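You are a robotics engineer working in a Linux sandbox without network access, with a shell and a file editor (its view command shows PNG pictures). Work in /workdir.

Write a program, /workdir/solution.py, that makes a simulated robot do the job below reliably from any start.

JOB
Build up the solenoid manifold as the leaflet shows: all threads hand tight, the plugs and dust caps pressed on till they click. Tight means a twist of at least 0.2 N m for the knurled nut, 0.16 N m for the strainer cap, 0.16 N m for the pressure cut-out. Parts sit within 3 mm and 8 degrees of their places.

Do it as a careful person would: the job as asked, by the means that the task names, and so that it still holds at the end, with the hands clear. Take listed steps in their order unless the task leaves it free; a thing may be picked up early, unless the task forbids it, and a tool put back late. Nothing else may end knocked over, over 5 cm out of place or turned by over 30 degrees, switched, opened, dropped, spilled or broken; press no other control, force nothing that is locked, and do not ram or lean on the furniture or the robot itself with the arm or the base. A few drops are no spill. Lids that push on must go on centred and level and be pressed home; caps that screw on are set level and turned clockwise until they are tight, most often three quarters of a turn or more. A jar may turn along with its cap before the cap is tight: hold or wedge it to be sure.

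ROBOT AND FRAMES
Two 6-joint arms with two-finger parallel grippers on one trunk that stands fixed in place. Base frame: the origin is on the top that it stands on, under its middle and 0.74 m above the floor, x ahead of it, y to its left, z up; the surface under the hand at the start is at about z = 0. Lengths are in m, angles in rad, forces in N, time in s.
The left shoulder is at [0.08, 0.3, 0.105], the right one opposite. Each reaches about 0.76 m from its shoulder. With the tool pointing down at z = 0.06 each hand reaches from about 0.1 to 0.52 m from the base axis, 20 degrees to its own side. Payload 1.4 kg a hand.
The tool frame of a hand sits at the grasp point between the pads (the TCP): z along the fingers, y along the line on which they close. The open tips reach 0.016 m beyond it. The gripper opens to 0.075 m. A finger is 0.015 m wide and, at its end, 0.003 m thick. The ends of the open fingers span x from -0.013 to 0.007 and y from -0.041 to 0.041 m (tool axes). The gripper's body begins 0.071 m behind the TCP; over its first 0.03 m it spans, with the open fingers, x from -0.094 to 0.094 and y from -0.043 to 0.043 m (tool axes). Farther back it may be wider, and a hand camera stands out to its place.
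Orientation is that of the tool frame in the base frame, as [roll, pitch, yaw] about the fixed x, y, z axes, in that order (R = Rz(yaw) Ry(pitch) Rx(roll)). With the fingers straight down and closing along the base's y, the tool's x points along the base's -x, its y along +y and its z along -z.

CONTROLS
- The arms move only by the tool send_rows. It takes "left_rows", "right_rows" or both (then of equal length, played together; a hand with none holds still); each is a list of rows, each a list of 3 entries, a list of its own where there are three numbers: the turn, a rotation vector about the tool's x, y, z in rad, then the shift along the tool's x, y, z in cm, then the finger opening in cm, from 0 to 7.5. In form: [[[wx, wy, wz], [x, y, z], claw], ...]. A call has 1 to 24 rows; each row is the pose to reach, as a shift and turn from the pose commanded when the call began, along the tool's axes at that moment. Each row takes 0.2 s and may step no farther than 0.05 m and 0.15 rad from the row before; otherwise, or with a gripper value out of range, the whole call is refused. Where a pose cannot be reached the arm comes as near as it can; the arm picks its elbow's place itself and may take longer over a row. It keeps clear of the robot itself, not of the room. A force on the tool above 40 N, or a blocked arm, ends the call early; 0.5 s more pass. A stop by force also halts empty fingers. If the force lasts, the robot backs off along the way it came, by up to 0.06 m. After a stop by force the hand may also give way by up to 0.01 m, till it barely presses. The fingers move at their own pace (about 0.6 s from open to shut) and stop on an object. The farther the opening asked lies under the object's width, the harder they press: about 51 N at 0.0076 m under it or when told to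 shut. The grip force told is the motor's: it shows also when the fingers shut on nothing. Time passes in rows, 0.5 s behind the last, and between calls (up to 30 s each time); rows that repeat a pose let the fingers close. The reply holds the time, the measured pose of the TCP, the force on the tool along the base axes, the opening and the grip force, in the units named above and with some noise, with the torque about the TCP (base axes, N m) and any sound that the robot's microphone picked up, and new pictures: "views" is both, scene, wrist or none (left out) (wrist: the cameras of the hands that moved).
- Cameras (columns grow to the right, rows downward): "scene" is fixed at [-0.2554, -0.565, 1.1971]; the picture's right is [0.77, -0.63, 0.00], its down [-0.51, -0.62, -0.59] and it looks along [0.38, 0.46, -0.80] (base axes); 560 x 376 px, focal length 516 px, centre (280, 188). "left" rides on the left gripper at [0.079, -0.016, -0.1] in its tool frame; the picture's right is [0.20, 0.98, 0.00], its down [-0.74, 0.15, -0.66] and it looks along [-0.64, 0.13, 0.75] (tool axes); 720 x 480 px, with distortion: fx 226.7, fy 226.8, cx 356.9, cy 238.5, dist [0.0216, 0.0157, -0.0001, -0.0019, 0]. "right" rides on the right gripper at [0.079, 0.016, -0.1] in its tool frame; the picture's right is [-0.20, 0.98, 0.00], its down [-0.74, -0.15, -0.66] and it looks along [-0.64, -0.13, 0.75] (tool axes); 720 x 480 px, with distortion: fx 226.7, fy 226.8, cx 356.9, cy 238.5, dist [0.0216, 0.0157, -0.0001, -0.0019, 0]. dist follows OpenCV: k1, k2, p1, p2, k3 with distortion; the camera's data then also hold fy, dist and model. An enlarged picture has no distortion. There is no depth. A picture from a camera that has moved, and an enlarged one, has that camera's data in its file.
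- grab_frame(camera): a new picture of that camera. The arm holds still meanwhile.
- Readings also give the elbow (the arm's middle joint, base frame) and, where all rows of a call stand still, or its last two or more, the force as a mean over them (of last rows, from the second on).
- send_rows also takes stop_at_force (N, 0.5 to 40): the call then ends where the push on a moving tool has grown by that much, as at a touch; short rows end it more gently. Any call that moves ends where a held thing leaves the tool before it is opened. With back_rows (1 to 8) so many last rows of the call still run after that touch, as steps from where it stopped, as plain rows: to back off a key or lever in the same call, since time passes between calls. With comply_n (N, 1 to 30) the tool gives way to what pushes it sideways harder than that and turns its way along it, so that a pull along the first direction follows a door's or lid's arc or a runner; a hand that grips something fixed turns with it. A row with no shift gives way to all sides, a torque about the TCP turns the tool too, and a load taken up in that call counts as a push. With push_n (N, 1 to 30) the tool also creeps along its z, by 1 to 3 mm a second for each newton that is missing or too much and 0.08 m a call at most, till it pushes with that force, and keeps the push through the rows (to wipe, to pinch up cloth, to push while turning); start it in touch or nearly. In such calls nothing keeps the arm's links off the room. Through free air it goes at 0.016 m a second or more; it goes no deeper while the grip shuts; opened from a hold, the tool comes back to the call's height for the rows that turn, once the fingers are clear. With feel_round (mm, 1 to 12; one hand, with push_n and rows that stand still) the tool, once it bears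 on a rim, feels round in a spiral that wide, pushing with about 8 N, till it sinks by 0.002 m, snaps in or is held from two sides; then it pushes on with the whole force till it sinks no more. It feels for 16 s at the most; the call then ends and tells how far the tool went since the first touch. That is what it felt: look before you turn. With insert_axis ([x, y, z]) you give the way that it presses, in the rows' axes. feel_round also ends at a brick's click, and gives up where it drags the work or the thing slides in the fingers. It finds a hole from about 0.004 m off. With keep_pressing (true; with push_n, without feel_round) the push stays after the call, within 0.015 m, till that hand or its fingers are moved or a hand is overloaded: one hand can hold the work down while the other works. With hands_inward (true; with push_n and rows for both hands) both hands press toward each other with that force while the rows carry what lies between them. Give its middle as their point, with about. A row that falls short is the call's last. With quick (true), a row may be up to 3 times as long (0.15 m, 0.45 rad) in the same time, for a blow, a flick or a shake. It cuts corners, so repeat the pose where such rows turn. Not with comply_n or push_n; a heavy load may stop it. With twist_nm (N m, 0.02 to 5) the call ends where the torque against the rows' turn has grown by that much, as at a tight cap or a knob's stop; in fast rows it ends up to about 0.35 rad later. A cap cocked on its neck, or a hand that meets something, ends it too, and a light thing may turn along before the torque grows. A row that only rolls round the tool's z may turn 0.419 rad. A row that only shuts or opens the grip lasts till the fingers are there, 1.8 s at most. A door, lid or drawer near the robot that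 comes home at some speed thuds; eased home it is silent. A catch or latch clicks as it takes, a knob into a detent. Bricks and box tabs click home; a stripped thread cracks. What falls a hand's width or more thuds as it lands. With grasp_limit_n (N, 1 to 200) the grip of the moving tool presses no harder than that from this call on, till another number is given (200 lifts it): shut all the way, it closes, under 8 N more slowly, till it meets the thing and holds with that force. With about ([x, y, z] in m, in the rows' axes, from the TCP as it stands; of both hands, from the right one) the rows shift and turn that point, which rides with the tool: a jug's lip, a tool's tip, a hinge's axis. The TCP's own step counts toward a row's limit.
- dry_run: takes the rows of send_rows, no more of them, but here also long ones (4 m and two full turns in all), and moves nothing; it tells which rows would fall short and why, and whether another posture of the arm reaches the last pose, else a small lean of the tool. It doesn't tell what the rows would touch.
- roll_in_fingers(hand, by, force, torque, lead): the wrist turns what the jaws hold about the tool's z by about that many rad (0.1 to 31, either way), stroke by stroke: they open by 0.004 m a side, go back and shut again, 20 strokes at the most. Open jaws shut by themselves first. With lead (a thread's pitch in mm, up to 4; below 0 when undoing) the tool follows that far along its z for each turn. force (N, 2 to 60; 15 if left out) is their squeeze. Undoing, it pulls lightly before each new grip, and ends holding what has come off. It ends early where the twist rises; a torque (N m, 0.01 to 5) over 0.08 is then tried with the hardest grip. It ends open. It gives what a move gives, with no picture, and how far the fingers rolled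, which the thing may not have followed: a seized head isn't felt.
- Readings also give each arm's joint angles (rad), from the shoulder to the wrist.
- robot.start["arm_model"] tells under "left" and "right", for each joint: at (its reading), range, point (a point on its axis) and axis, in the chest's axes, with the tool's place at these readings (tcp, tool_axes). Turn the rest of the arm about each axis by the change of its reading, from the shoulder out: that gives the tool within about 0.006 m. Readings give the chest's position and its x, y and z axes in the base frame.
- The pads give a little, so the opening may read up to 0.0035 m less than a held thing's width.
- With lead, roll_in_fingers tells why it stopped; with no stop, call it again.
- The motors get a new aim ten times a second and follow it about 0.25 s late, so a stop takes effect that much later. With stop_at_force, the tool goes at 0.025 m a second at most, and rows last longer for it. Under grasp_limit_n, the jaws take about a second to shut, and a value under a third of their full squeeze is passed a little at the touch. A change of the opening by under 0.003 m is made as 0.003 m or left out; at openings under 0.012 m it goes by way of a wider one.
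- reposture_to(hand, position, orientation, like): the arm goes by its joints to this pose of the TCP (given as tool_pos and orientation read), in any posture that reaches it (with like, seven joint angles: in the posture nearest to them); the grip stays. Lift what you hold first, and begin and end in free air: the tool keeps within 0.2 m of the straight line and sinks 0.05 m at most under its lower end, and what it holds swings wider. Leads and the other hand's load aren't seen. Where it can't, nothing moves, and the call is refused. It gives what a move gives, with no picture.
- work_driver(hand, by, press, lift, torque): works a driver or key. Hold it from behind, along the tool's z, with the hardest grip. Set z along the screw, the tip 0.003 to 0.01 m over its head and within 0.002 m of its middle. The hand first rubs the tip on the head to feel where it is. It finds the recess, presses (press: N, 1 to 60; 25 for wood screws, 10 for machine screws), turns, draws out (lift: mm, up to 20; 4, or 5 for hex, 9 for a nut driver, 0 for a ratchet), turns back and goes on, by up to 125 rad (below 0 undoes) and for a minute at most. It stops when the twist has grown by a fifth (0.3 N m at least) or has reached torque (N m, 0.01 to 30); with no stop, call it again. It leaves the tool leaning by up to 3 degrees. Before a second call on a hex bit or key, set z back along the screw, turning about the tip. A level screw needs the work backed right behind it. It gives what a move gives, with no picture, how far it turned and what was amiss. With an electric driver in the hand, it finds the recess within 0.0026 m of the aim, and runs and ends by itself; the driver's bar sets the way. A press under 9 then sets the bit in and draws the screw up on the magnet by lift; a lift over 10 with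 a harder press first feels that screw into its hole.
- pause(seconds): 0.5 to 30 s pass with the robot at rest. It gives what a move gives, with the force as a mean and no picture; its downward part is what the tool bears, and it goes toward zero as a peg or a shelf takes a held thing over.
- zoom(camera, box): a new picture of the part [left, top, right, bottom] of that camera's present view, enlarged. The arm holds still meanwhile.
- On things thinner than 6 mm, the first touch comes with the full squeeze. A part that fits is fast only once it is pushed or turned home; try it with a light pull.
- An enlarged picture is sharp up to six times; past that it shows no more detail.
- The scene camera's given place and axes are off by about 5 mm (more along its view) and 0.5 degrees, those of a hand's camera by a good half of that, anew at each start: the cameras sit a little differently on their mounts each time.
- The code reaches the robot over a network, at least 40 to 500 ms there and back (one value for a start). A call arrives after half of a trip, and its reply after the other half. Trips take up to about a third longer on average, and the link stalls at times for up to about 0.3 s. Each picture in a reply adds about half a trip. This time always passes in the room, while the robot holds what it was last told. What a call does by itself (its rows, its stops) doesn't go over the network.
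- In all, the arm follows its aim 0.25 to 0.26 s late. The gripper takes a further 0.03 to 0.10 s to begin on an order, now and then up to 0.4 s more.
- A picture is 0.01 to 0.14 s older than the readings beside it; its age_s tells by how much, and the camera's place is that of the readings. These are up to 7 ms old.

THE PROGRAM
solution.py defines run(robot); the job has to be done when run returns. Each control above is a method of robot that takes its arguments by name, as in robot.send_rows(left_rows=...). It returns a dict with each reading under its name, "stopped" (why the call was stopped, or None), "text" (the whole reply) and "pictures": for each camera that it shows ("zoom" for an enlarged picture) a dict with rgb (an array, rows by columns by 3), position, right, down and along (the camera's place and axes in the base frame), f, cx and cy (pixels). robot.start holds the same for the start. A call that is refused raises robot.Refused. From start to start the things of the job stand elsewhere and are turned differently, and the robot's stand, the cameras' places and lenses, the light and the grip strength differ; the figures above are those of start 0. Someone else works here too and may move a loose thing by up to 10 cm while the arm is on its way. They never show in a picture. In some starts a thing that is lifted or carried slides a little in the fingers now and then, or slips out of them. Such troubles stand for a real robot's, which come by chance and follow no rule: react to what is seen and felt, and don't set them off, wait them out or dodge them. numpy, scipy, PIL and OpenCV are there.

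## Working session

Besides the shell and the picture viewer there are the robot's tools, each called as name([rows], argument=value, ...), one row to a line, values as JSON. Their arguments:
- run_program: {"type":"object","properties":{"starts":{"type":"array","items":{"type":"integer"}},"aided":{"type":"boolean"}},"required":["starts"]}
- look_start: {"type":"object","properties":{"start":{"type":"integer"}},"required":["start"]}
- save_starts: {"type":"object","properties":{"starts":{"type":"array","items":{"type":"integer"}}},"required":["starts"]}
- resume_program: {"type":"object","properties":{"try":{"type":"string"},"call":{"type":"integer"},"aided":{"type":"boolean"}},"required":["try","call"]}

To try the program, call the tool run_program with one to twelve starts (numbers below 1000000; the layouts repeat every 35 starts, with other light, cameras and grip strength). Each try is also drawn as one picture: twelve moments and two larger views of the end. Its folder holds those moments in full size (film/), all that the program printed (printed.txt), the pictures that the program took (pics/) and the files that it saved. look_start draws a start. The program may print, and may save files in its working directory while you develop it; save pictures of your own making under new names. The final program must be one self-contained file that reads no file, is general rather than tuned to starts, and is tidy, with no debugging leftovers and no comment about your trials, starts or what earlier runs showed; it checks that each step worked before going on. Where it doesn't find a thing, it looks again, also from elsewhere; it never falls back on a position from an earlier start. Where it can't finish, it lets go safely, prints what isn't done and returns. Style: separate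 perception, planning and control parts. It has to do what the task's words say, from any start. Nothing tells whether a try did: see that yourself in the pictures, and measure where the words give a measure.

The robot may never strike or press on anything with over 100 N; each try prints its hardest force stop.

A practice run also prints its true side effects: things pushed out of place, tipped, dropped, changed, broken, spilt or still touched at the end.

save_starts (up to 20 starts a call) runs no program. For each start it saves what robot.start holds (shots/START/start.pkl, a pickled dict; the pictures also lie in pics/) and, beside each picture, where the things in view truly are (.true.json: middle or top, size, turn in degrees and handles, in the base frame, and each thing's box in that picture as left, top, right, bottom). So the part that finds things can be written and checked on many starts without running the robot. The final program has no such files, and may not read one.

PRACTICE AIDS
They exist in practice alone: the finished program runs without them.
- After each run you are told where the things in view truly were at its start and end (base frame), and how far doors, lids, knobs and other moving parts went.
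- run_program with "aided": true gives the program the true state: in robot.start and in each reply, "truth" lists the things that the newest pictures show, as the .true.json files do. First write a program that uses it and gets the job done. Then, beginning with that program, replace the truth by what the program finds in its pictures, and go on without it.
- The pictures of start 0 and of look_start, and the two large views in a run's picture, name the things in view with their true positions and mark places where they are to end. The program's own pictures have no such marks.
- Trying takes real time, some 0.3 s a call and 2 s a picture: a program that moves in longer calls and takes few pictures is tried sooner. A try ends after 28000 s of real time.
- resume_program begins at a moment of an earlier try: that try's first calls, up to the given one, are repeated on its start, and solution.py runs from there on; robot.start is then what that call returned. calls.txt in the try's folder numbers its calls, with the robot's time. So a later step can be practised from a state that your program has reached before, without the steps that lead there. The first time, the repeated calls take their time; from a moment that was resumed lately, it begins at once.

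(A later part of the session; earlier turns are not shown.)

```bash
cd /workdir; ls; wc -l src/*.py dev/*.py; cat build.sh; cat src/head.py src/a_geometry.py
```

```text
__pycache__
build.sh
dev
pics
runs
shots
solution.py
src
start0
tools
   218 src/a_geometry.py
   210 src/b_models.py
    79 src/c_kinematics.py
   232 src/d_vision.py
   129 src/e_belief.py
   245 src/f_world.py
   102 src/g_finder.py
   246 src/h_planning.py
     9 src/head.py
   113 src/i_control.py
   156 src/j_job.py
    70 dev/ba.py
    48 dev/ba1.py
    16 dev/cmdfit.py
     3 dev/col0.py
   302 dev/collect_survey.py
    41 dev/common0.py
    50 dev/common1.py
     7 dev/err0.py
    28 dev/exp1.py
   117 dev/exp2.py
    43 dev/kin0.py
     6 dev/lib0.py
     6 dev/lib1.py
     5 dev/lib2.py
    56 dev/logging_layer.py
    27 dev/man0.py
    45 dev/man1.py
    27 dev/parts0.py
    18 dev/parts1.py
    18 dev/rl.py
    26 dev/sysid.py
    89 dev/vis0.py
  2787 total
#!/bin/bash
# usage: build.sh [dev files...]  -> solution.py
cd /workdir
python3 - "$@" <<'P'
import sys,glob
parts=[open(f).read().strip('\n') for f in ['src/head.py']+sorted(glob.glob('src/[a-z]_*.py'))+sys.argv[1:]]
open('solution.py','w').write('\n\n\n'.join(parts).replace('Rotation\n\n\n# ===','Rotation\n\n# ===')+'\n')
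P
python3 -m py_compile solution.py && wc -l solution.py
import collections
import contextlib
import functools
import itertools

import cv2
import numpy as np
from scipy.spatial.transform import Rotation

# =====================================================================================================================
# Geometry: poses are 4 x 4 matrices, lengths are in metres unless a name or a docstring says otherwise
# =====================================================================================================================

MM = 1e-3
DEG = np.pi / 180
X, Y, Z = np.eye(3)


def rot(vector):
    return cv2.Rodrigues(np.asarray(vector, float))[0]


def rotvec(matrix):
    return Rotation.from_matrix(matrix[:3, :3]).as_rotvec()


def pose(position=(0, 0, 0), turn=(0, 0, 0)):
    """A pose from a position and a rotation, which is a vector or a matrix."""
    result = np.eye(4)
    result[:3, :3] = turn if np.ndim(turn) == 2 else rot(turn)
    result[:3, 3] = position
    return result


def inv(frame):
    return pose(-frame[:3, :3].T @ frame[:3, 3], frame[:3, :3].T)


def apply(frame, points):
    return np.asarray(points, float) @ frame[:3, :3].T + frame[:3, 3]


def nudged(frame, step):
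    """The frame shifted by step[:3] and turned about its own origin by step[3:], both in the outer axes."""
    return pose(frame[:3, 3] + step[:3], rot(step[3:]) @ frame[:3, :3])


def shifted(frame, shift):
    return pose(frame[:3, 3] + shift, frame[:3, :3])


def difference(to, start):
    """The step with which nudged() takes one frame to the other."""
    return np.r_[to[:3, 3] - start[:3, 3], rotvec(to[:3, :3] @ start[:3, :3].T)]


def unit(vectors):
    return vectors / (np.linalg.norm(vectors, axis=-1, keepdims=True) + 1e-12)


def wrap(angle):
    return (angle + np.pi) % (2 * np.pi) - np.pi


def heading(vector):
    return np.arctan2(vector[1], vector[0])


def turn_between(a, b):
    """The shortest rotation vector that takes direction a to direction b."""
    axis = np.cross(a, b)
    return unit(axis) * np.arctan2(np.linalg.norm(axis), np.dot(a, b))


class Solid:
    """A convex body lofted through rings of corners, with one colour class."""

    def __init__(self, rings, colour, sharp=True):
        rings = np.asarray(rings, float)
        count, sides = rings.shape[:2]
        self.colour, self.sharp, self.rings = colour, sharp, rings
        self.corners = rings.reshape(-1, 3)
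        self.middle = (self.corners.min(0) + self.corners.max(0)) / 2
        self.half, self.radius = np.ptp(self.corners, axis=0) / 2, np.linalg.norm(self.corners - self.middle, axis=1).max()
        ahead = np.roll(rings, -1, axis=1)
        walls = np.cross(ahead[1:] - rings[:-1], rings[1:] - ahead[:-1]).reshape(-1, 3)
        caps = [np.cross(ring, np.roll(ring, -1, axis=0)).sum(0) for ring in (rings[0], rings[-1])]
        spots = np.r_[(rings[:-1] + rings[1:] + ahead[:-1] + ahead[1:]).reshape(-1, 3) / 4, rings[[0, -1]].mean(1)]
        normals = unit(np.r_[walls, caps])
        self.normals = normals * np.sign(((spots - self.corners.mean(0)) * normals).sum(1))[:, None]
        self.offsets = (self.normals * spots).sum(1)
        index = np.arange(count * sides).reshape(count, sides)
        foot, top = np.full((1, sides), len(walls)), np.full((1, sides), len(walls) + 1)
        self.edges = np.r_[np.c_[index.ravel(), np.roll(index, -1, 1).ravel()],
                           np.c_[index[:-1].ravel(), index[1:].ravel()]]
        self.faces = np.r_[np.c_[np.r_[foot, index[:-1]].ravel(), np.r_[index[:-1], top].ravel()],
                           np.c_[index[:-1].ravel(), np.roll(index[:-1], 1, 1).ravel()]]
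        self.creases = (self.normals[self.faces[:, 0]] * self.normals[self.faces[:, 1]]).sum(1) < np.cos(28 * DEG)

    def moved(self, frame):
        return Solid(apply(frame, self.rings), self.colour, self.sharp)

    def outline(self, eye):
        """The edges that can show from a viewpoint: creases with a face toward it, and the silhouette."""
        facing = (self.normals @ eye > self.offsets)[self.faces]
        return np.flatnonzero((facing[:, 0] != facing[:, 1]) | (self.creases & facing.any(1)))

    def hit(self, eye, rays):
        """Which unit rays from the eye meet the body, how far off, and on which face."""
        toward = self.middle - eye
        along = rays @ toward
        near = np.flatnonzero((along > 0) & (toward @ toward - along ** 2 < self.radius ** 2))
        rate = rays[near] @ self.normals.T
        reach = (self.offsets - 1e-5 - self.normals @ eye) / np.where(np.abs(rate) < 1e-9, 1e-9, rate)
        entries = np.where(rate < 0, reach, -np.inf)
        entry = entries.max(1, initial=-np.inf)
        met = (entry > 0) & (entry < np.where(rate > 0, reach, np.inf).min(1, initial=np.inf))
        return near[met], entry[met], entries[met].argmax(1)

    def distance(self, points):
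        """A close lower bound of the points' distance from the body; below zero inside it."""
        return (points @ self.normals.T - self.offsets).max(1)


def placed(rings, at, axis):
    """Rings given in millimetres about the z axis, turned onto another axis and put at a place."""
    return (np.asarray(rings, float) @ rot(turn_between(Z, axis)).T + at) * MM


def lathe(profile, colour, at=(0, 0, 0), axis=Z, sides=32, phase=0.0, sharp=True):
    """A turned or, with few sides, a faceted body from (radius, height) pairs in millimetres."""
    angles = phase + 2 * np.pi * np.arange(sides) / sides
    grow = 1 / np.cos(np.pi / sides) if sides <= 8 else 2 / (1 + np.cos(np.pi / sides))
    return Solid(placed([np.c_[r * grow * np.cos(angles), r * grow * np.sin(angles), np.full(sides, z)]
                         for r, z in profile], at, axis), colour, sharp)


def rod(radius, low, high, colour, **place):
    return lathe([(radius, low), (radius, high)], colour, **place)


def block(xs, ys, zs, colour, bevel=0.0, at=(0, 0, 0), sharp=True):
    """A box between limits in millimetres, with its edges bevelled if asked."""
    def ring(z, inset, cut):
        (x0, x1), (y0, y1) = (xs[0] + inset, xs[1] - inset), (ys[0] + inset, ys[1] - inset)
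        if not bevel:
            return [(x0, y0, z), (x1, y0, z), (x1, y1, z), (x0, y1, z)]
        return [(x0 + cut, y0, z), (x1 - cut, y0, z), (x1, y0 + cut, z), (x1, y1 - cut, z),
                (x1 - cut, y1, z), (x0 + cut, y1, z), (x0, y1 - cut, z), (x0, y0 + cut, z)]

    levels = [(zs[0], 0, 0), (zs[1], 0, 0)]
    if bevel:
        levels = [(zs[0], bevel, 0.01), (zs[0] + bevel, 0, bevel), (zs[1] - bevel, 0, bevel), (zs[1], bevel, 0.01)]
    return Solid(placed([ring(*level) for level in levels], at, Z), colour, sharp)


def tube(inner, outer, low, high, colour, sides=20):
    """A hollow cylinder as a list of convex staves."""
    staves = []
    for k in range(sides):
        a, b = (np.array([np.cos(t), np.sin(t)]) * 2 / (1 + np.cos(np.pi / sides))
                for t in 2 * np.pi * np.array([k - 0.01, k + 1.01]) / sides)
        staves.append(Solid(np.array([[(*p, z) for p in (inner * a, outer * a, outer * b, inner * b)]
                                      for z in (low, high)]) * MM, colour))
    return staves


class Shape:
    """Solids that belong together."""

    def __init__(self, solids):
        self.solids = solids
        self.corners = np.concatenate([solid.corners for solid in solids])
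        self.middle = (self.corners.min(0) + self.corners.max(0)) / 2
        self.half, self.radius = np.ptp(self.corners, axis=0) / 2, np.linalg.norm(self.corners - self.middle, axis=1).max()


def box_distance(thing, points):
    """The points' distance from the bounding box of a solid or a shape."""
    beyond = np.abs(points - thing.middle) - thing.half
    outside = np.maximum(beyond, 0)
    return np.sqrt(np.einsum("ij,ij->i", outside, outside)) + np.minimum(beyond.max(1), 0)


class Body:
    """A shape at a pose."""

    def __init__(self, shape, frame):
        self.shape, self.frame = shape, frame

    @property
    def middle(self):
        return apply(self.frame, self.shape.middle)


def clearances(bodies, centres, radii, most):
    """How far each sphere is from the nearest of the bodies, up to a most."""
    result = np.full(len(centres), float(most))
    low, high = (centres - radii[:, None]).min(0, initial=9), (centres + radii[:, None]).max(0, initial=-9)
    for body in bodies:
        if np.linalg.norm(body.middle - np.clip(body.middle, low, high)) > body.shape.radius + most:
            continue
        local = apply(inv(body.frame), centres)
        near = np.flatnonzero(box_distance(body.shape, local) - radii < result)
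        local, sizes = local[near], radii[near]
        for solid in body.shape.solids if len(near) else ():
            rough = box_distance(solid, local) - sizes
            close = np.flatnonzero(rough < result[near])
            exact = np.maximum(rough[close], solid.distance(local[close]) - sizes[close])
            result[near[close]] = np.minimum(result[near[close]], exact)
    return result


def carrying(offset):
    """Takes a step of a frame to the step of a point that rides with it at an offset."""
    return np.block([[np.eye(3), np.cross(offset, np.eye(3))], [np.zeros((3, 3)), np.eye(3)]])


def turning(frame):
    """Takes a step from a frame's axes to the outer ones."""
    return np.kron(np.eye(2), frame[:3, :3])


def spread_of(shifts, turns, frame=np.eye(4), about=np.zeros(3)):
    """The covariance of a pose from deviations along a frame's axes; it turns about a point off its origin."""
    carry = carrying(-about) @ turning(frame)
    return carry @ np.diag(np.r_[np.broadcast_to(shifts, 3), np.broadcast_to(turns, 3)] ** 2) @ carry.T
```

```bash
cd /workdir; cat src/b_models.py src/c_kinematics.py
```

```text
# =====================================================================================================================
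# Models: the parts, the fixtures and the robot, with sizes in millimetres
# =====================================================================================================================

WOOD, DARK, LIGHT, STEEL, BRASS, COPPER, RED, GREEN, BLUE, ANY = range(10)

# Share, mean and spread of (log red/green, log blue/green, log brightness), relative to the bench's wood.
COLOUR_MODES = {
    WOOD: [(1, (0, 0, -0.05), (0.04, 0.06, 0.25))],
    DARK: [(1, (-0.18, 0.33, -1.0), (0.1, 0.12, 0.35))],
    LIGHT: [(1, (-0.22, 0.35, 0.2), (0.06, 0.1, 0.3))],
    STEEL: [(1, (-0.08, 0.15, -0.3), (0.1, 0.18, 0.4))],
    BRASS: [(1, (0.08, -0.7, -0.4), (0.15, 0.3, 0.45))],
    COPPER: [(1, (0.45, -0.2, -0.3), (0.2, 0.2, 0.4))],
    RED: [(1, (1.0, 0.35, -0.6), (0.25, 0.12, 0.4))],
    GREEN: [(1, (-1, 0, -0.7), (0.3, 0.15, 0.5))],
    BLUE: [(1, (-0.7, 1.0, -0.4), (0.2, 0.2, 0.5))],
}

TOOL_DOWN = np.diag([-1.0, 1.0, -1.0])
TIP = 16 * MM
WIDEST = 75 * MM

Grip = collections.namedtuple("Grip", "width height depth spins aside", defaults=[(0,), 0])
Grasp = collections.namedtuple("Grasp", "frame width cost")


class Kind:
    """A kind of part, standing on its origin: its looks, its hull, the sides it can rest on and its grasps.

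    A grip closes across the part's upright axis at a height, with the finger tips a depth beyond that point."""

    def __init__(self, name, solids, hull, ups, grips, squeeze, turned=True, reversible=False):
        self.name, self.shape, self.hull, self.squeeze = name, Shape(solids), Shape(hull), squeeze
        self.turned, self.reversible = turned, reversible
        self.height = self.hull.corners[:, 2].max()
        self.colour = max(solids, key=lambda solid: solid.half.prod()).colour
        turns = [rot(np.pi * X if up[2] < 0 else turn_between(up, Z)) for up in ups]
        self.rests = [pose(-(self.hull.corners @ turn[2]).min() * Z - (turn @ self.hull.middle) * (1, 1, 0), turn)
                      for turn in turns]
        pitches = sorted({*range(-180, 180, 15), *(side * p for side in (-1, 1) for p in (7, 38, 52, 128, 142))})
        self.grasps = [Grasp(pose(np.array([0, grip.aside, grip.height]) * MM, spin * DEG * Z)
                             @ pose(turn=rot(pitch * DEG * Y) @ TOOL_DOWN) @ pose((grip.depth * MM - TIP) * Z), grip.width * MM, 0.3 * rank)
                       for rank, grip in enumerate(grips) for spin in grip.spins for pitch in pitches]
        # The turns about its axis that leave the part as it is.
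        self.spins = np.array([pose(turn=spin * DEG * Z) for spin in range(0, 360, 15 if turned else 360)])


def coil_solids(colour):
    walls = [((-13.3, -11), (-10.3, 10.3)), ((11, 13.3), (-10.3, 10.3)), ((-13.3, 13.3), (8.1, 10.3)),
             ((-13.3, 13.3), (-10.3, -8.1))]
    return [block((-19, 19), (-19, 19), (0, 40), colour), rod(12.6, 39, 40.05, LIGHT), rod(7.1, 39, 40.1, ANY),
            block((-14.3, 14.3), (-19.05, 0), (25.5, 36), LIGHT), block((-13.4, 13.4), (-52, -19), (0.4, 10.4), colour),
            *[block(xs, ys, (10.4, 20.8), DARK, at=(0, -39, 0)) for xs, ys in walls]]


def coil_kind(name, colour):
    hull = [block((-19, 19), (-19, 19), (0, 40), ANY), block((-13.4, 13.4), (-52, -19), (0.4, 20.8), ANY)]
    return Kind(name, coil_solids(colour), hull, [Z, X, -X, -Y, -Z],
                [Grip(38, 19, 7, (90, 270)), Grip(38, 31, 6, (0, 180))], 30, turned=False)


def dust_cap_kind(name, colour):
    return Kind(name, [lathe([(10.8, 0), (10.8, 13.9), (9.9, 16)], colour)], [rod(10.8, 0, 16, ANY, sides=12)],
                [Z, X, -Z], [Grip(21.6, 9, 5)], 35)


RING = Kind("seal ring", tube(7.3, 11.6, 0, 7.5, DARK), [rod(11.6, 0, 7.5, ANY, sides=12)], [Z, X],
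            [Grip(23, 4, 2.5)], 5, reversible=True)
NUT = Kind("knurled nut", [lathe([(12.3, 0), (13.6, 2), (13.6, 14.5), (12.6, 16)], BRASS), rod(6, -0.05, 16.05, ANY)],
           [rod(13.5, 0, 16, ANY, sides=12)], [Z, X], [Grip(27, 9, 5)], 25, reversible=True)
STRAINER_CAP = Kind("strainer cap", [lathe([(17.75, 0), (17.75, 24.7), (15.9, 27)], BRASS), rod(13, -0.05, 1, ANY)],
                    [rod(17.75, 0, 27, ANY, sides=12)], [Z, X, -Z], [Grip(35.5, 17, 7)], 25)
STRAINER = Kind("mesh strainer", [rod(9.85, 0, 41.9, STEEL), rod(10, 41.9, 48, STEEL), rod(10, 48, 48.02, LIGHT),
                                  rod(7.6, 47, 48.05, DARK)],
                [rod(10, 0, 48, ANY, sides=12)], [Z, X], [Grip(20, 39, 6), Grip(20, 30, 5)], 10)
CUT_OUT = Kind("pressure cut-out",
               [rod(8.6, 0, 10.3, BRASS, sharp=False), lathe([(10.8, 10.3), (13.2, 11.9), (13.2, 18.6)], STEEL),
                rod(13.5, 18.6, 22.5, RED), lathe([(14, 22.5), (14, 43.5), (12.2, 45)], LIGHT), rod(7.7, 45, 46, DARK)],
               [rod(9, 0, 10.3, ANY, sides=12), rod(13.2, 10.3, 46, ANY, sides=12)], [X, Z, -Z],
               [Grip(26.5, 32, 6)], 25)
PLUG = Kind("coil plug",
            [block((-9.3, 9.3), (-6.85, 6.85), (0, 9.3), DARK), block((-12.5, 12.5), (-12.5, 12.5), (9.3, 36), LIGHT, 2.5),
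             rod(7.4, 12.5, 18.5, LIGHT, at=(0, 0, 22.9), axis=-Y, sides=6),
             lathe([(6.75, 18.5), (6.75, 25.2), (5.8, 25.9)], DARK, at=(0, 0, 22.9), axis=-Y)],
            [block((-9.3, 9.3), (-6.85, 6.85), (0, 9.3), ANY), block((-12.5, 12.5), (-12.5, 12.5), (9.3, 36), ANY),
             rod(7.4, 12.5, 25.9, ANY, at=(0, 0, 22.9), axis=-Y, sides=8)], [X, -X, Z, -Y, -Z],
            [Grip(25, 25, 6, (90, 270)), Grip(38.4, 22.9, 6, (0, 180), -6.7)], 30, turned=False)
RED_CAP, BLUE_CAP = dust_cap_kind("red dust cap", RED), dust_cap_kind("blue dust cap", BLUE)
BLUE_COIL, GREEN_COIL = coil_kind("blue coil", BLUE), coil_kind("green coil", GREEN)
RED_COIL = coil_kind("red coil", RED)

POSTS = (-72, 0, 72)
HOUSING, NIPPLE, STUB = -148, 148, 61.9


def manifold_solids():
    """The manifold about the bench under its middle post; x runs from the housing to the nipple, y to the back."""
    solids = [block((-184, 184), (-29.1, 84.1), (0, 8), DARK), rod(7, HOUSING, NIPPLE, COPPER, at=(0, 0, 28.6), axis=X),
              block((-45.3, 45.3), (-24.9, -12.3), (8, 8.1), LIGHT)]
    for x in POSTS:
        at, branch = (x, 0, 0), (x, 0, 28.6)
        solids += [block((-17, 17), (-16, 16), (15.5, 40), BRASS, 3, at=at),
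                   rod(13.7, 40, 48.1, BRASS, at=at, sides=6, phase=np.pi / 6), rod(7, 48.1, 94.3, STEEL, at=at),
                   lathe([(5.8, 94.3), (5.8, 103), (5.2, 105.4)], STEEL, at=at),
                   block((-13.25, 13.25), (19.8, 22.7), (35.4, 71.2), STEEL, at=at),
                   rod(5.75, 0, 65.75, COPPER, at=branch, axis=Y), rod(6.7, 65.75, 77.2, BRASS, at=branch, axis=Y)]
    housing, nipple = (HOUSING, 0, 0), (NIPPLE, 0, 0)
    solids += [rod(14.55, 8, 72.7, BRASS, at=housing), rod(12.8, 72.7, 85.7, BRASS, at=housing),
               rod(10.7, 84.7, 85.75, ANY, at=housing), rod(11.2, 17.3, 44, BRASS, at=nipple, sides=6),
               rod(4, 44, 56.7, COPPER, at=nipple), rod(7.1, 56.7, 62.7, BRASS, at=nipple, sides=6),
               lathe([(5.4, 62.7), (5.4, 71.3), (3.6, 73.7)], BRASS, at=nipple)]
    for x, side, colour in ((HOUSING, -1, RED), (NIPPLE, 1, BLUE)):
        solids += [rod(7.4, 0, STUB - 8, COPPER, at=(x, 0, 28.6), axis=Y), rod(7.4, 36.6, 65.1, COPPER, at=(x, STUB, 0)),
                   rod(6.5, 64.1, 65.15, ANY, at=(x, STUB, 0)),
                   rod(7.4, -8, 8, COPPER, at=(x, STUB - 5, 33.6), axis=unit(Y + Z), sharp=False),
                   block((x - 14.2, x + 14.2), (47.1, 77), (8, 8.1), colour),
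                   block((-7.4, 7.4), (-14.2, 14.2), (8, 34.5), COPPER, at=(110 * side, 0, 0)),
                   *[rod(4.7, 8, 13, STEEL, at=(110 * side, y, 0), sides=6) for y in (-17.1, 70.4)]]
    return solids


MANIFOLD = Shape(manifold_solids())

# What stands at a fixed place beside the manifold: the plug holder, the cans, the rail, and the floor round the bench.
HOLDER = Shape([block((-95, 95), (-22, 22), (0, 13), WOOD, at=(319, -26, 0)),
                *[block((-14.5, 14.5), (-13, 13), (13, 21), WOOD, at=(319 + x, -26, 0)) for x in (-64, 0, 64)]])
BACKGROUND = Shape([rod(50, 0, 260, ANY, at=(-505, 323, 0), sides=8), rod(50, 0, 260, ANY, at=(-610, 332, 0), sides=8),
                    block((-1500, 1500), (385, 1500), (0, 60), ANY), block((-1500, 1500), (440, 1500), (0, 300), ANY)])
FLOOR = Shape([block((-2500, -680), (-1500, 400), (-1, 0), ANY), block((680, 2500), (-1500, 400), (-1, 0), ANY),
               block((-700, 700), (-1500, -395), (-1, 0), ANY)])


def leaflet_shape(half_width, ahead):
    """The leaning board about the middle of its lower edge, and the foot behind it."""
    board = [block((-half_width, half_width), (-ahead, 2), (0, 299 + ahead), LIGHT),
             block((-200, 200), (-0.1, 0), (10, 287), ANY, sharp=False)]
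    return Shape([*[solid.moved(pose(4 * MM * Z, -30.5 * DEG * X)) for solid in board],
                  block((-half_width, half_width), (3, 190), (0, 2), ANY, sharp=False)])


LEAFLET, LEAFLET_HULL, LEAFLET_ROOM = leaflet_shape(211, 0), leaflet_shape(217, 4), leaflet_shape(320, 30)
LEAFLET_PLACE = pose((0.03, 0.183, 0))


def capsule(start, end, radius):
    """A solid round a line between two points."""
    start, line = np.array(start, float), np.subtract(end, start)
    length = np.linalg.norm(line)
    return lathe([(0.6 * radius, -radius), (radius, -0.4 * radius), (radius, length + 0.4 * radius),
                  (0.6 * radius, length + radius)], ANY, at=start, axis=line / length, sides=10)


def beads(start, end, radius):
    """Spheres (x, y, z, radius in metres) along a line between two points."""
    count = 2 + int(np.linalg.norm(np.subtract(end, start)) / max(1.1 * radius, 5))
    return np.c_[np.linspace(start, end, count), np.full(count, radius)] * MM


MAST = Shape([rod(57, 0, 45, ANY, sides=12), capsule((0, 0, 40), (0, 0, 65), 41), capsule((-2, 0, 77), (-158, 0, 535), 24),
              capsule((-158, 0, 535), (-157, 0, 675), 30), capsule((-122, -38, 665), (-122, 38, 665), 38)])
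PEDESTAL = Shape([rod(47, 0, 130, ANY, sides=12)])
FOOT_PLATE = Shape([block((-42, 42), (-104, 104), (0, 2), ANY)])

# Capsules on each moving link, in the upright posture and about the turntable's axis.
LIMBS = {1: [((20, 0, 105), (20, 0, 369), 40), ((20, -12, 369), (20, 12, 369), 46)],
         2: [((20, 0, 369), (-40, 0, 420), 46), ((-40, 0, 420), (-40, 0, 614), 38)],
         3: [((-40, -12, 614), (-40, 12, 614), 38), ((-60, 0, 630), (-95, 0, 688), 36)],
         4: [((-40, 0, 680), (-40, 0, 740), 33)]}
LIMB_SHAPES = {link: Shape([capsule(*limb) for limb in limbs]) for link, limbs in LIMBS.items()}
LIMB_BEADS = {link: np.concatenate([beads(*limb) for limb in limbs]) for link, limbs in LIMBS.items()}
LIMB_BEADS[1] = LIMB_BEADS[1][LIMB_BEADS[1][:, 2] > 0.2]

# A finger in the tool's frame, level by level: z, its back's x, and its inner and outer y beyond half the opening.
FINGER = [(15.8, -4.4, 0, 2.7), (2.6, -15.9, 0, 5.3), (-10.3, -26.9, 0.7, 7.2), (-35.6, -51, 2.4, 17.9),
          (-52.4, -75, 4.1, 25.7)]
FINGER_FRONT = 6.3
PALM = Shape([block((-100, 8), (-66, 66), (-90, -50), ANY)])
HAND = Shape([*PALM.solids, capsule((-44, 0, -100), (-44, 0, -130), 32), block((0, 97), (-30, 30), (-126, -95), ANY)])


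@functools.lru_cache(64)
def finger_shape(gap):
    """Both fingers at an opening in millimetres."""
    solids = []
    for side in (-1, 1):
        rings = np.array([[(x, side * (gap / 2 + y), z) for x, y in
                           ((FINGER_FRONT, inner), (FINGER_FRONT, outer), (back, outer), (back, inner))]
                          for z, back, inner, outer in FINGER]) * MM
        solids += [Solid(rings[k:k + 2], DARK) for k in range(len(rings) - 1)]
    return Shape(solids)


@functools.lru_cache(64)
def hand_beads(gap, camera_y):
    """Spheres that fill the gripper and its camera in the tool's frame, at an opening in millimetres."""
    levels = np.array(FINGER[::-1])
    spheres = []
    for z in (14.4, 10.5, 6, 1, -5, -12, -20, -29, -39, -50):
        back, inner, outer = (np.interp(z, levels[:, 0], levels[:, k]) for k in (1, 2, 3))
        radius, back = (outer - inner) / 2, back - 2.5
        for y in (gap / 2 + inner + radius) * np.array([-1, 1]):
            spheres.append(beads((FINGER_FRONT + 1 - radius, y, z), (back + radius, y, z), radius))
    spheres += [beads((-85, y, -76), (-8, y, -76), 16) for y in (-28, 0, 28)]
    spheres += [beads((-92, -36, z), (-92, 36, z), 8) for z in (-62, -100)]
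    spheres += [beads((-44, 0, -95), (-44, 0, -125), 31), beads((-10, camera_y, -100), (70, camera_y, -112), 9),
                beads((83, camera_y, -108), (85, camera_y, -114), 18)]
    spheres = np.concatenate(spheres)
    spheres[:, 3] += 0.012 * np.linalg.norm(spheres[:, :3] - TIP * Z, axis=1) * (spheres[:, 2] < 0)
    return spheres
# =====================================================================================================================
# Kinematics
# =====================================================================================================================

REAL_JOINTS = [0, 1, 3, 4, 5, 6]
UPRIGHT = np.array([0, 0, 0, 0, np.pi / 2, 0])


class Chain:
    """One arm's joints: a turntable, three parallel pitch joints, a yaw joint and a roll joint."""

    def __init__(self, model, chest):
        self.limits = np.array(model["range"])[REAL_JOINTS]
        self.at = np.array(model["at"])[REAL_JOINTS]
        self.points = np.array(model["point"])[REAL_JOINTS] + chest
        self.axes = unit(np.array(model["axis"])[REAL_JOINTS])
        self.tool = pose(model["tcp"] + chest, Rotation.from_matrix(np.transpose(model["tool_axes"])).as_matrix())
        links = self.links(UPRIGHT[None])[0]
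        self.points = np.array([apply(link, point) for link, point in zip(links, self.points)])
        self.axes = np.round([link[:3, :3] @ axis for link, axis in zip(links, self.axes)])
        self.tool = pose((links[5] @ self.tool)[:3, 3])
        self.at, self.base = UPRIGHT, self.points[0, :2]
        self.wrist = np.array([self.points[5, 0], self.base[1], self.points[4, 2]])

    def links(self, joints):
        """For each row of joint angles, how each of the six links has moved from the model's posture."""
        moved, result = np.eye(4), []
        for point, axis, angle in zip(self.points, self.axes, (joints - self.at).T):
            cross = np.cross(np.eye(3), axis)
            step = np.tile(np.eye(4), (len(joints), 1, 1))
            step[:, :3, :3] += np.sin(angle)[:, None, None] * cross + (1 - np.cos(angle))[:, None, None] * (cross @ cross)
            step[:, :3, 3] = point - step[:, :3, :3] @ point
            moved = moved @ step
            result.append(moved)
        return np.stack(result, 1)

    def forward(self, joints):
        tools = self.links(np.atleast_2d(joints))[:, 5] @ self.tool
        return tools if np.ndim(joints) == 2 else tools[0]

    def lines(self, joints):
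        """A point on each joint's axis, the axes, and the tool's pose."""
        links = self.links(joints[None])[0]
        points = np.einsum("kij,kj->ki", links[:, :3, :3], self.points) + links[:, :3, 3]
        return points, np.einsum("kij,kj->ki", links[:, :3, :3], self.axes), links[5] @ self.tool

    def jacobian(self, joints):
        points, axes, tool = self.lines(joints)
        return np.r_[np.cross(axes, tool[:3, 3] - points).T, axes.T]

    def inverse(self, tools):
        """The elbow-up joint angles for each tool pose, and the least room (rad) that they leave to any limit."""
        tools = np.reshape(tools, (-1, 4, 4))
        turn = tools[:, :3, :3]
        wrist = tools[:, :3, 3] + turn @ (self.wrist - self.tool[:3, 3]) - np.r_[self.base, 0]
        bearing = np.arctan2(wrist[:, 1], wrist[:, 0])
        local = Rotation.from_rotvec(-bearing[:, None] * Z).as_matrix() @ turn
        pitch = np.arctan2(local[:, 0, 2], local[:, 2, 2])
        pitch = (pitch + np.pi / 2) % (2 * np.pi) - np.pi / 2
        yaw, roll = -np.arcsin(np.clip(local[:, 1, 2], -1, 1)), np.arctan2(local[:, 1, 0], local[:, 1, 1])
        flat = self.points[:, 2] + 1j * (self.points[:, 0] - self.base[0])
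        upper, fore, hand = flat[2] - flat[1], flat[3] - flat[2], self.wrist[2] - flat[3].real
        span = wrist[:, 2] + 1j * np.hypot(wrist[:, 0], wrist[:, 1]) - hand * np.exp(1j * pitch) - flat[1]
        cosine = (abs(span) ** 2 - abs(upper) ** 2 - abs(fore) ** 2) / (2 * abs(upper) * abs(fore))
        bend = np.arccos(np.clip(cosine, -1, 1))
        elbow = bend - np.angle(fore / upper)
        shoulder = np.angle(span / (upper + fore * np.exp(1j * elbow)))
        joints = UPRIGHT + np.c_[bearing, shoulder, elbow, pitch - shoulder - elbow, yaw, roll] * self.axes.sum(1)
        return joints, np.minimum(self.room(joints), np.where(cosine < 1, bend - 0.35, -1))

    def room(self, joints):
        return np.minimum(joints - self.limits[:, 0], self.limits[:, 1] - joints).min(-1)

    def joints_at(self, tool):
        return self.inverse(tool)[0][0]


def tool_reading(reply, side):
    return pose(reply[side + "_tool_pos"], Rotation.from_euler("xyz", reply[side + "_orientation"]).as_matrix())
```

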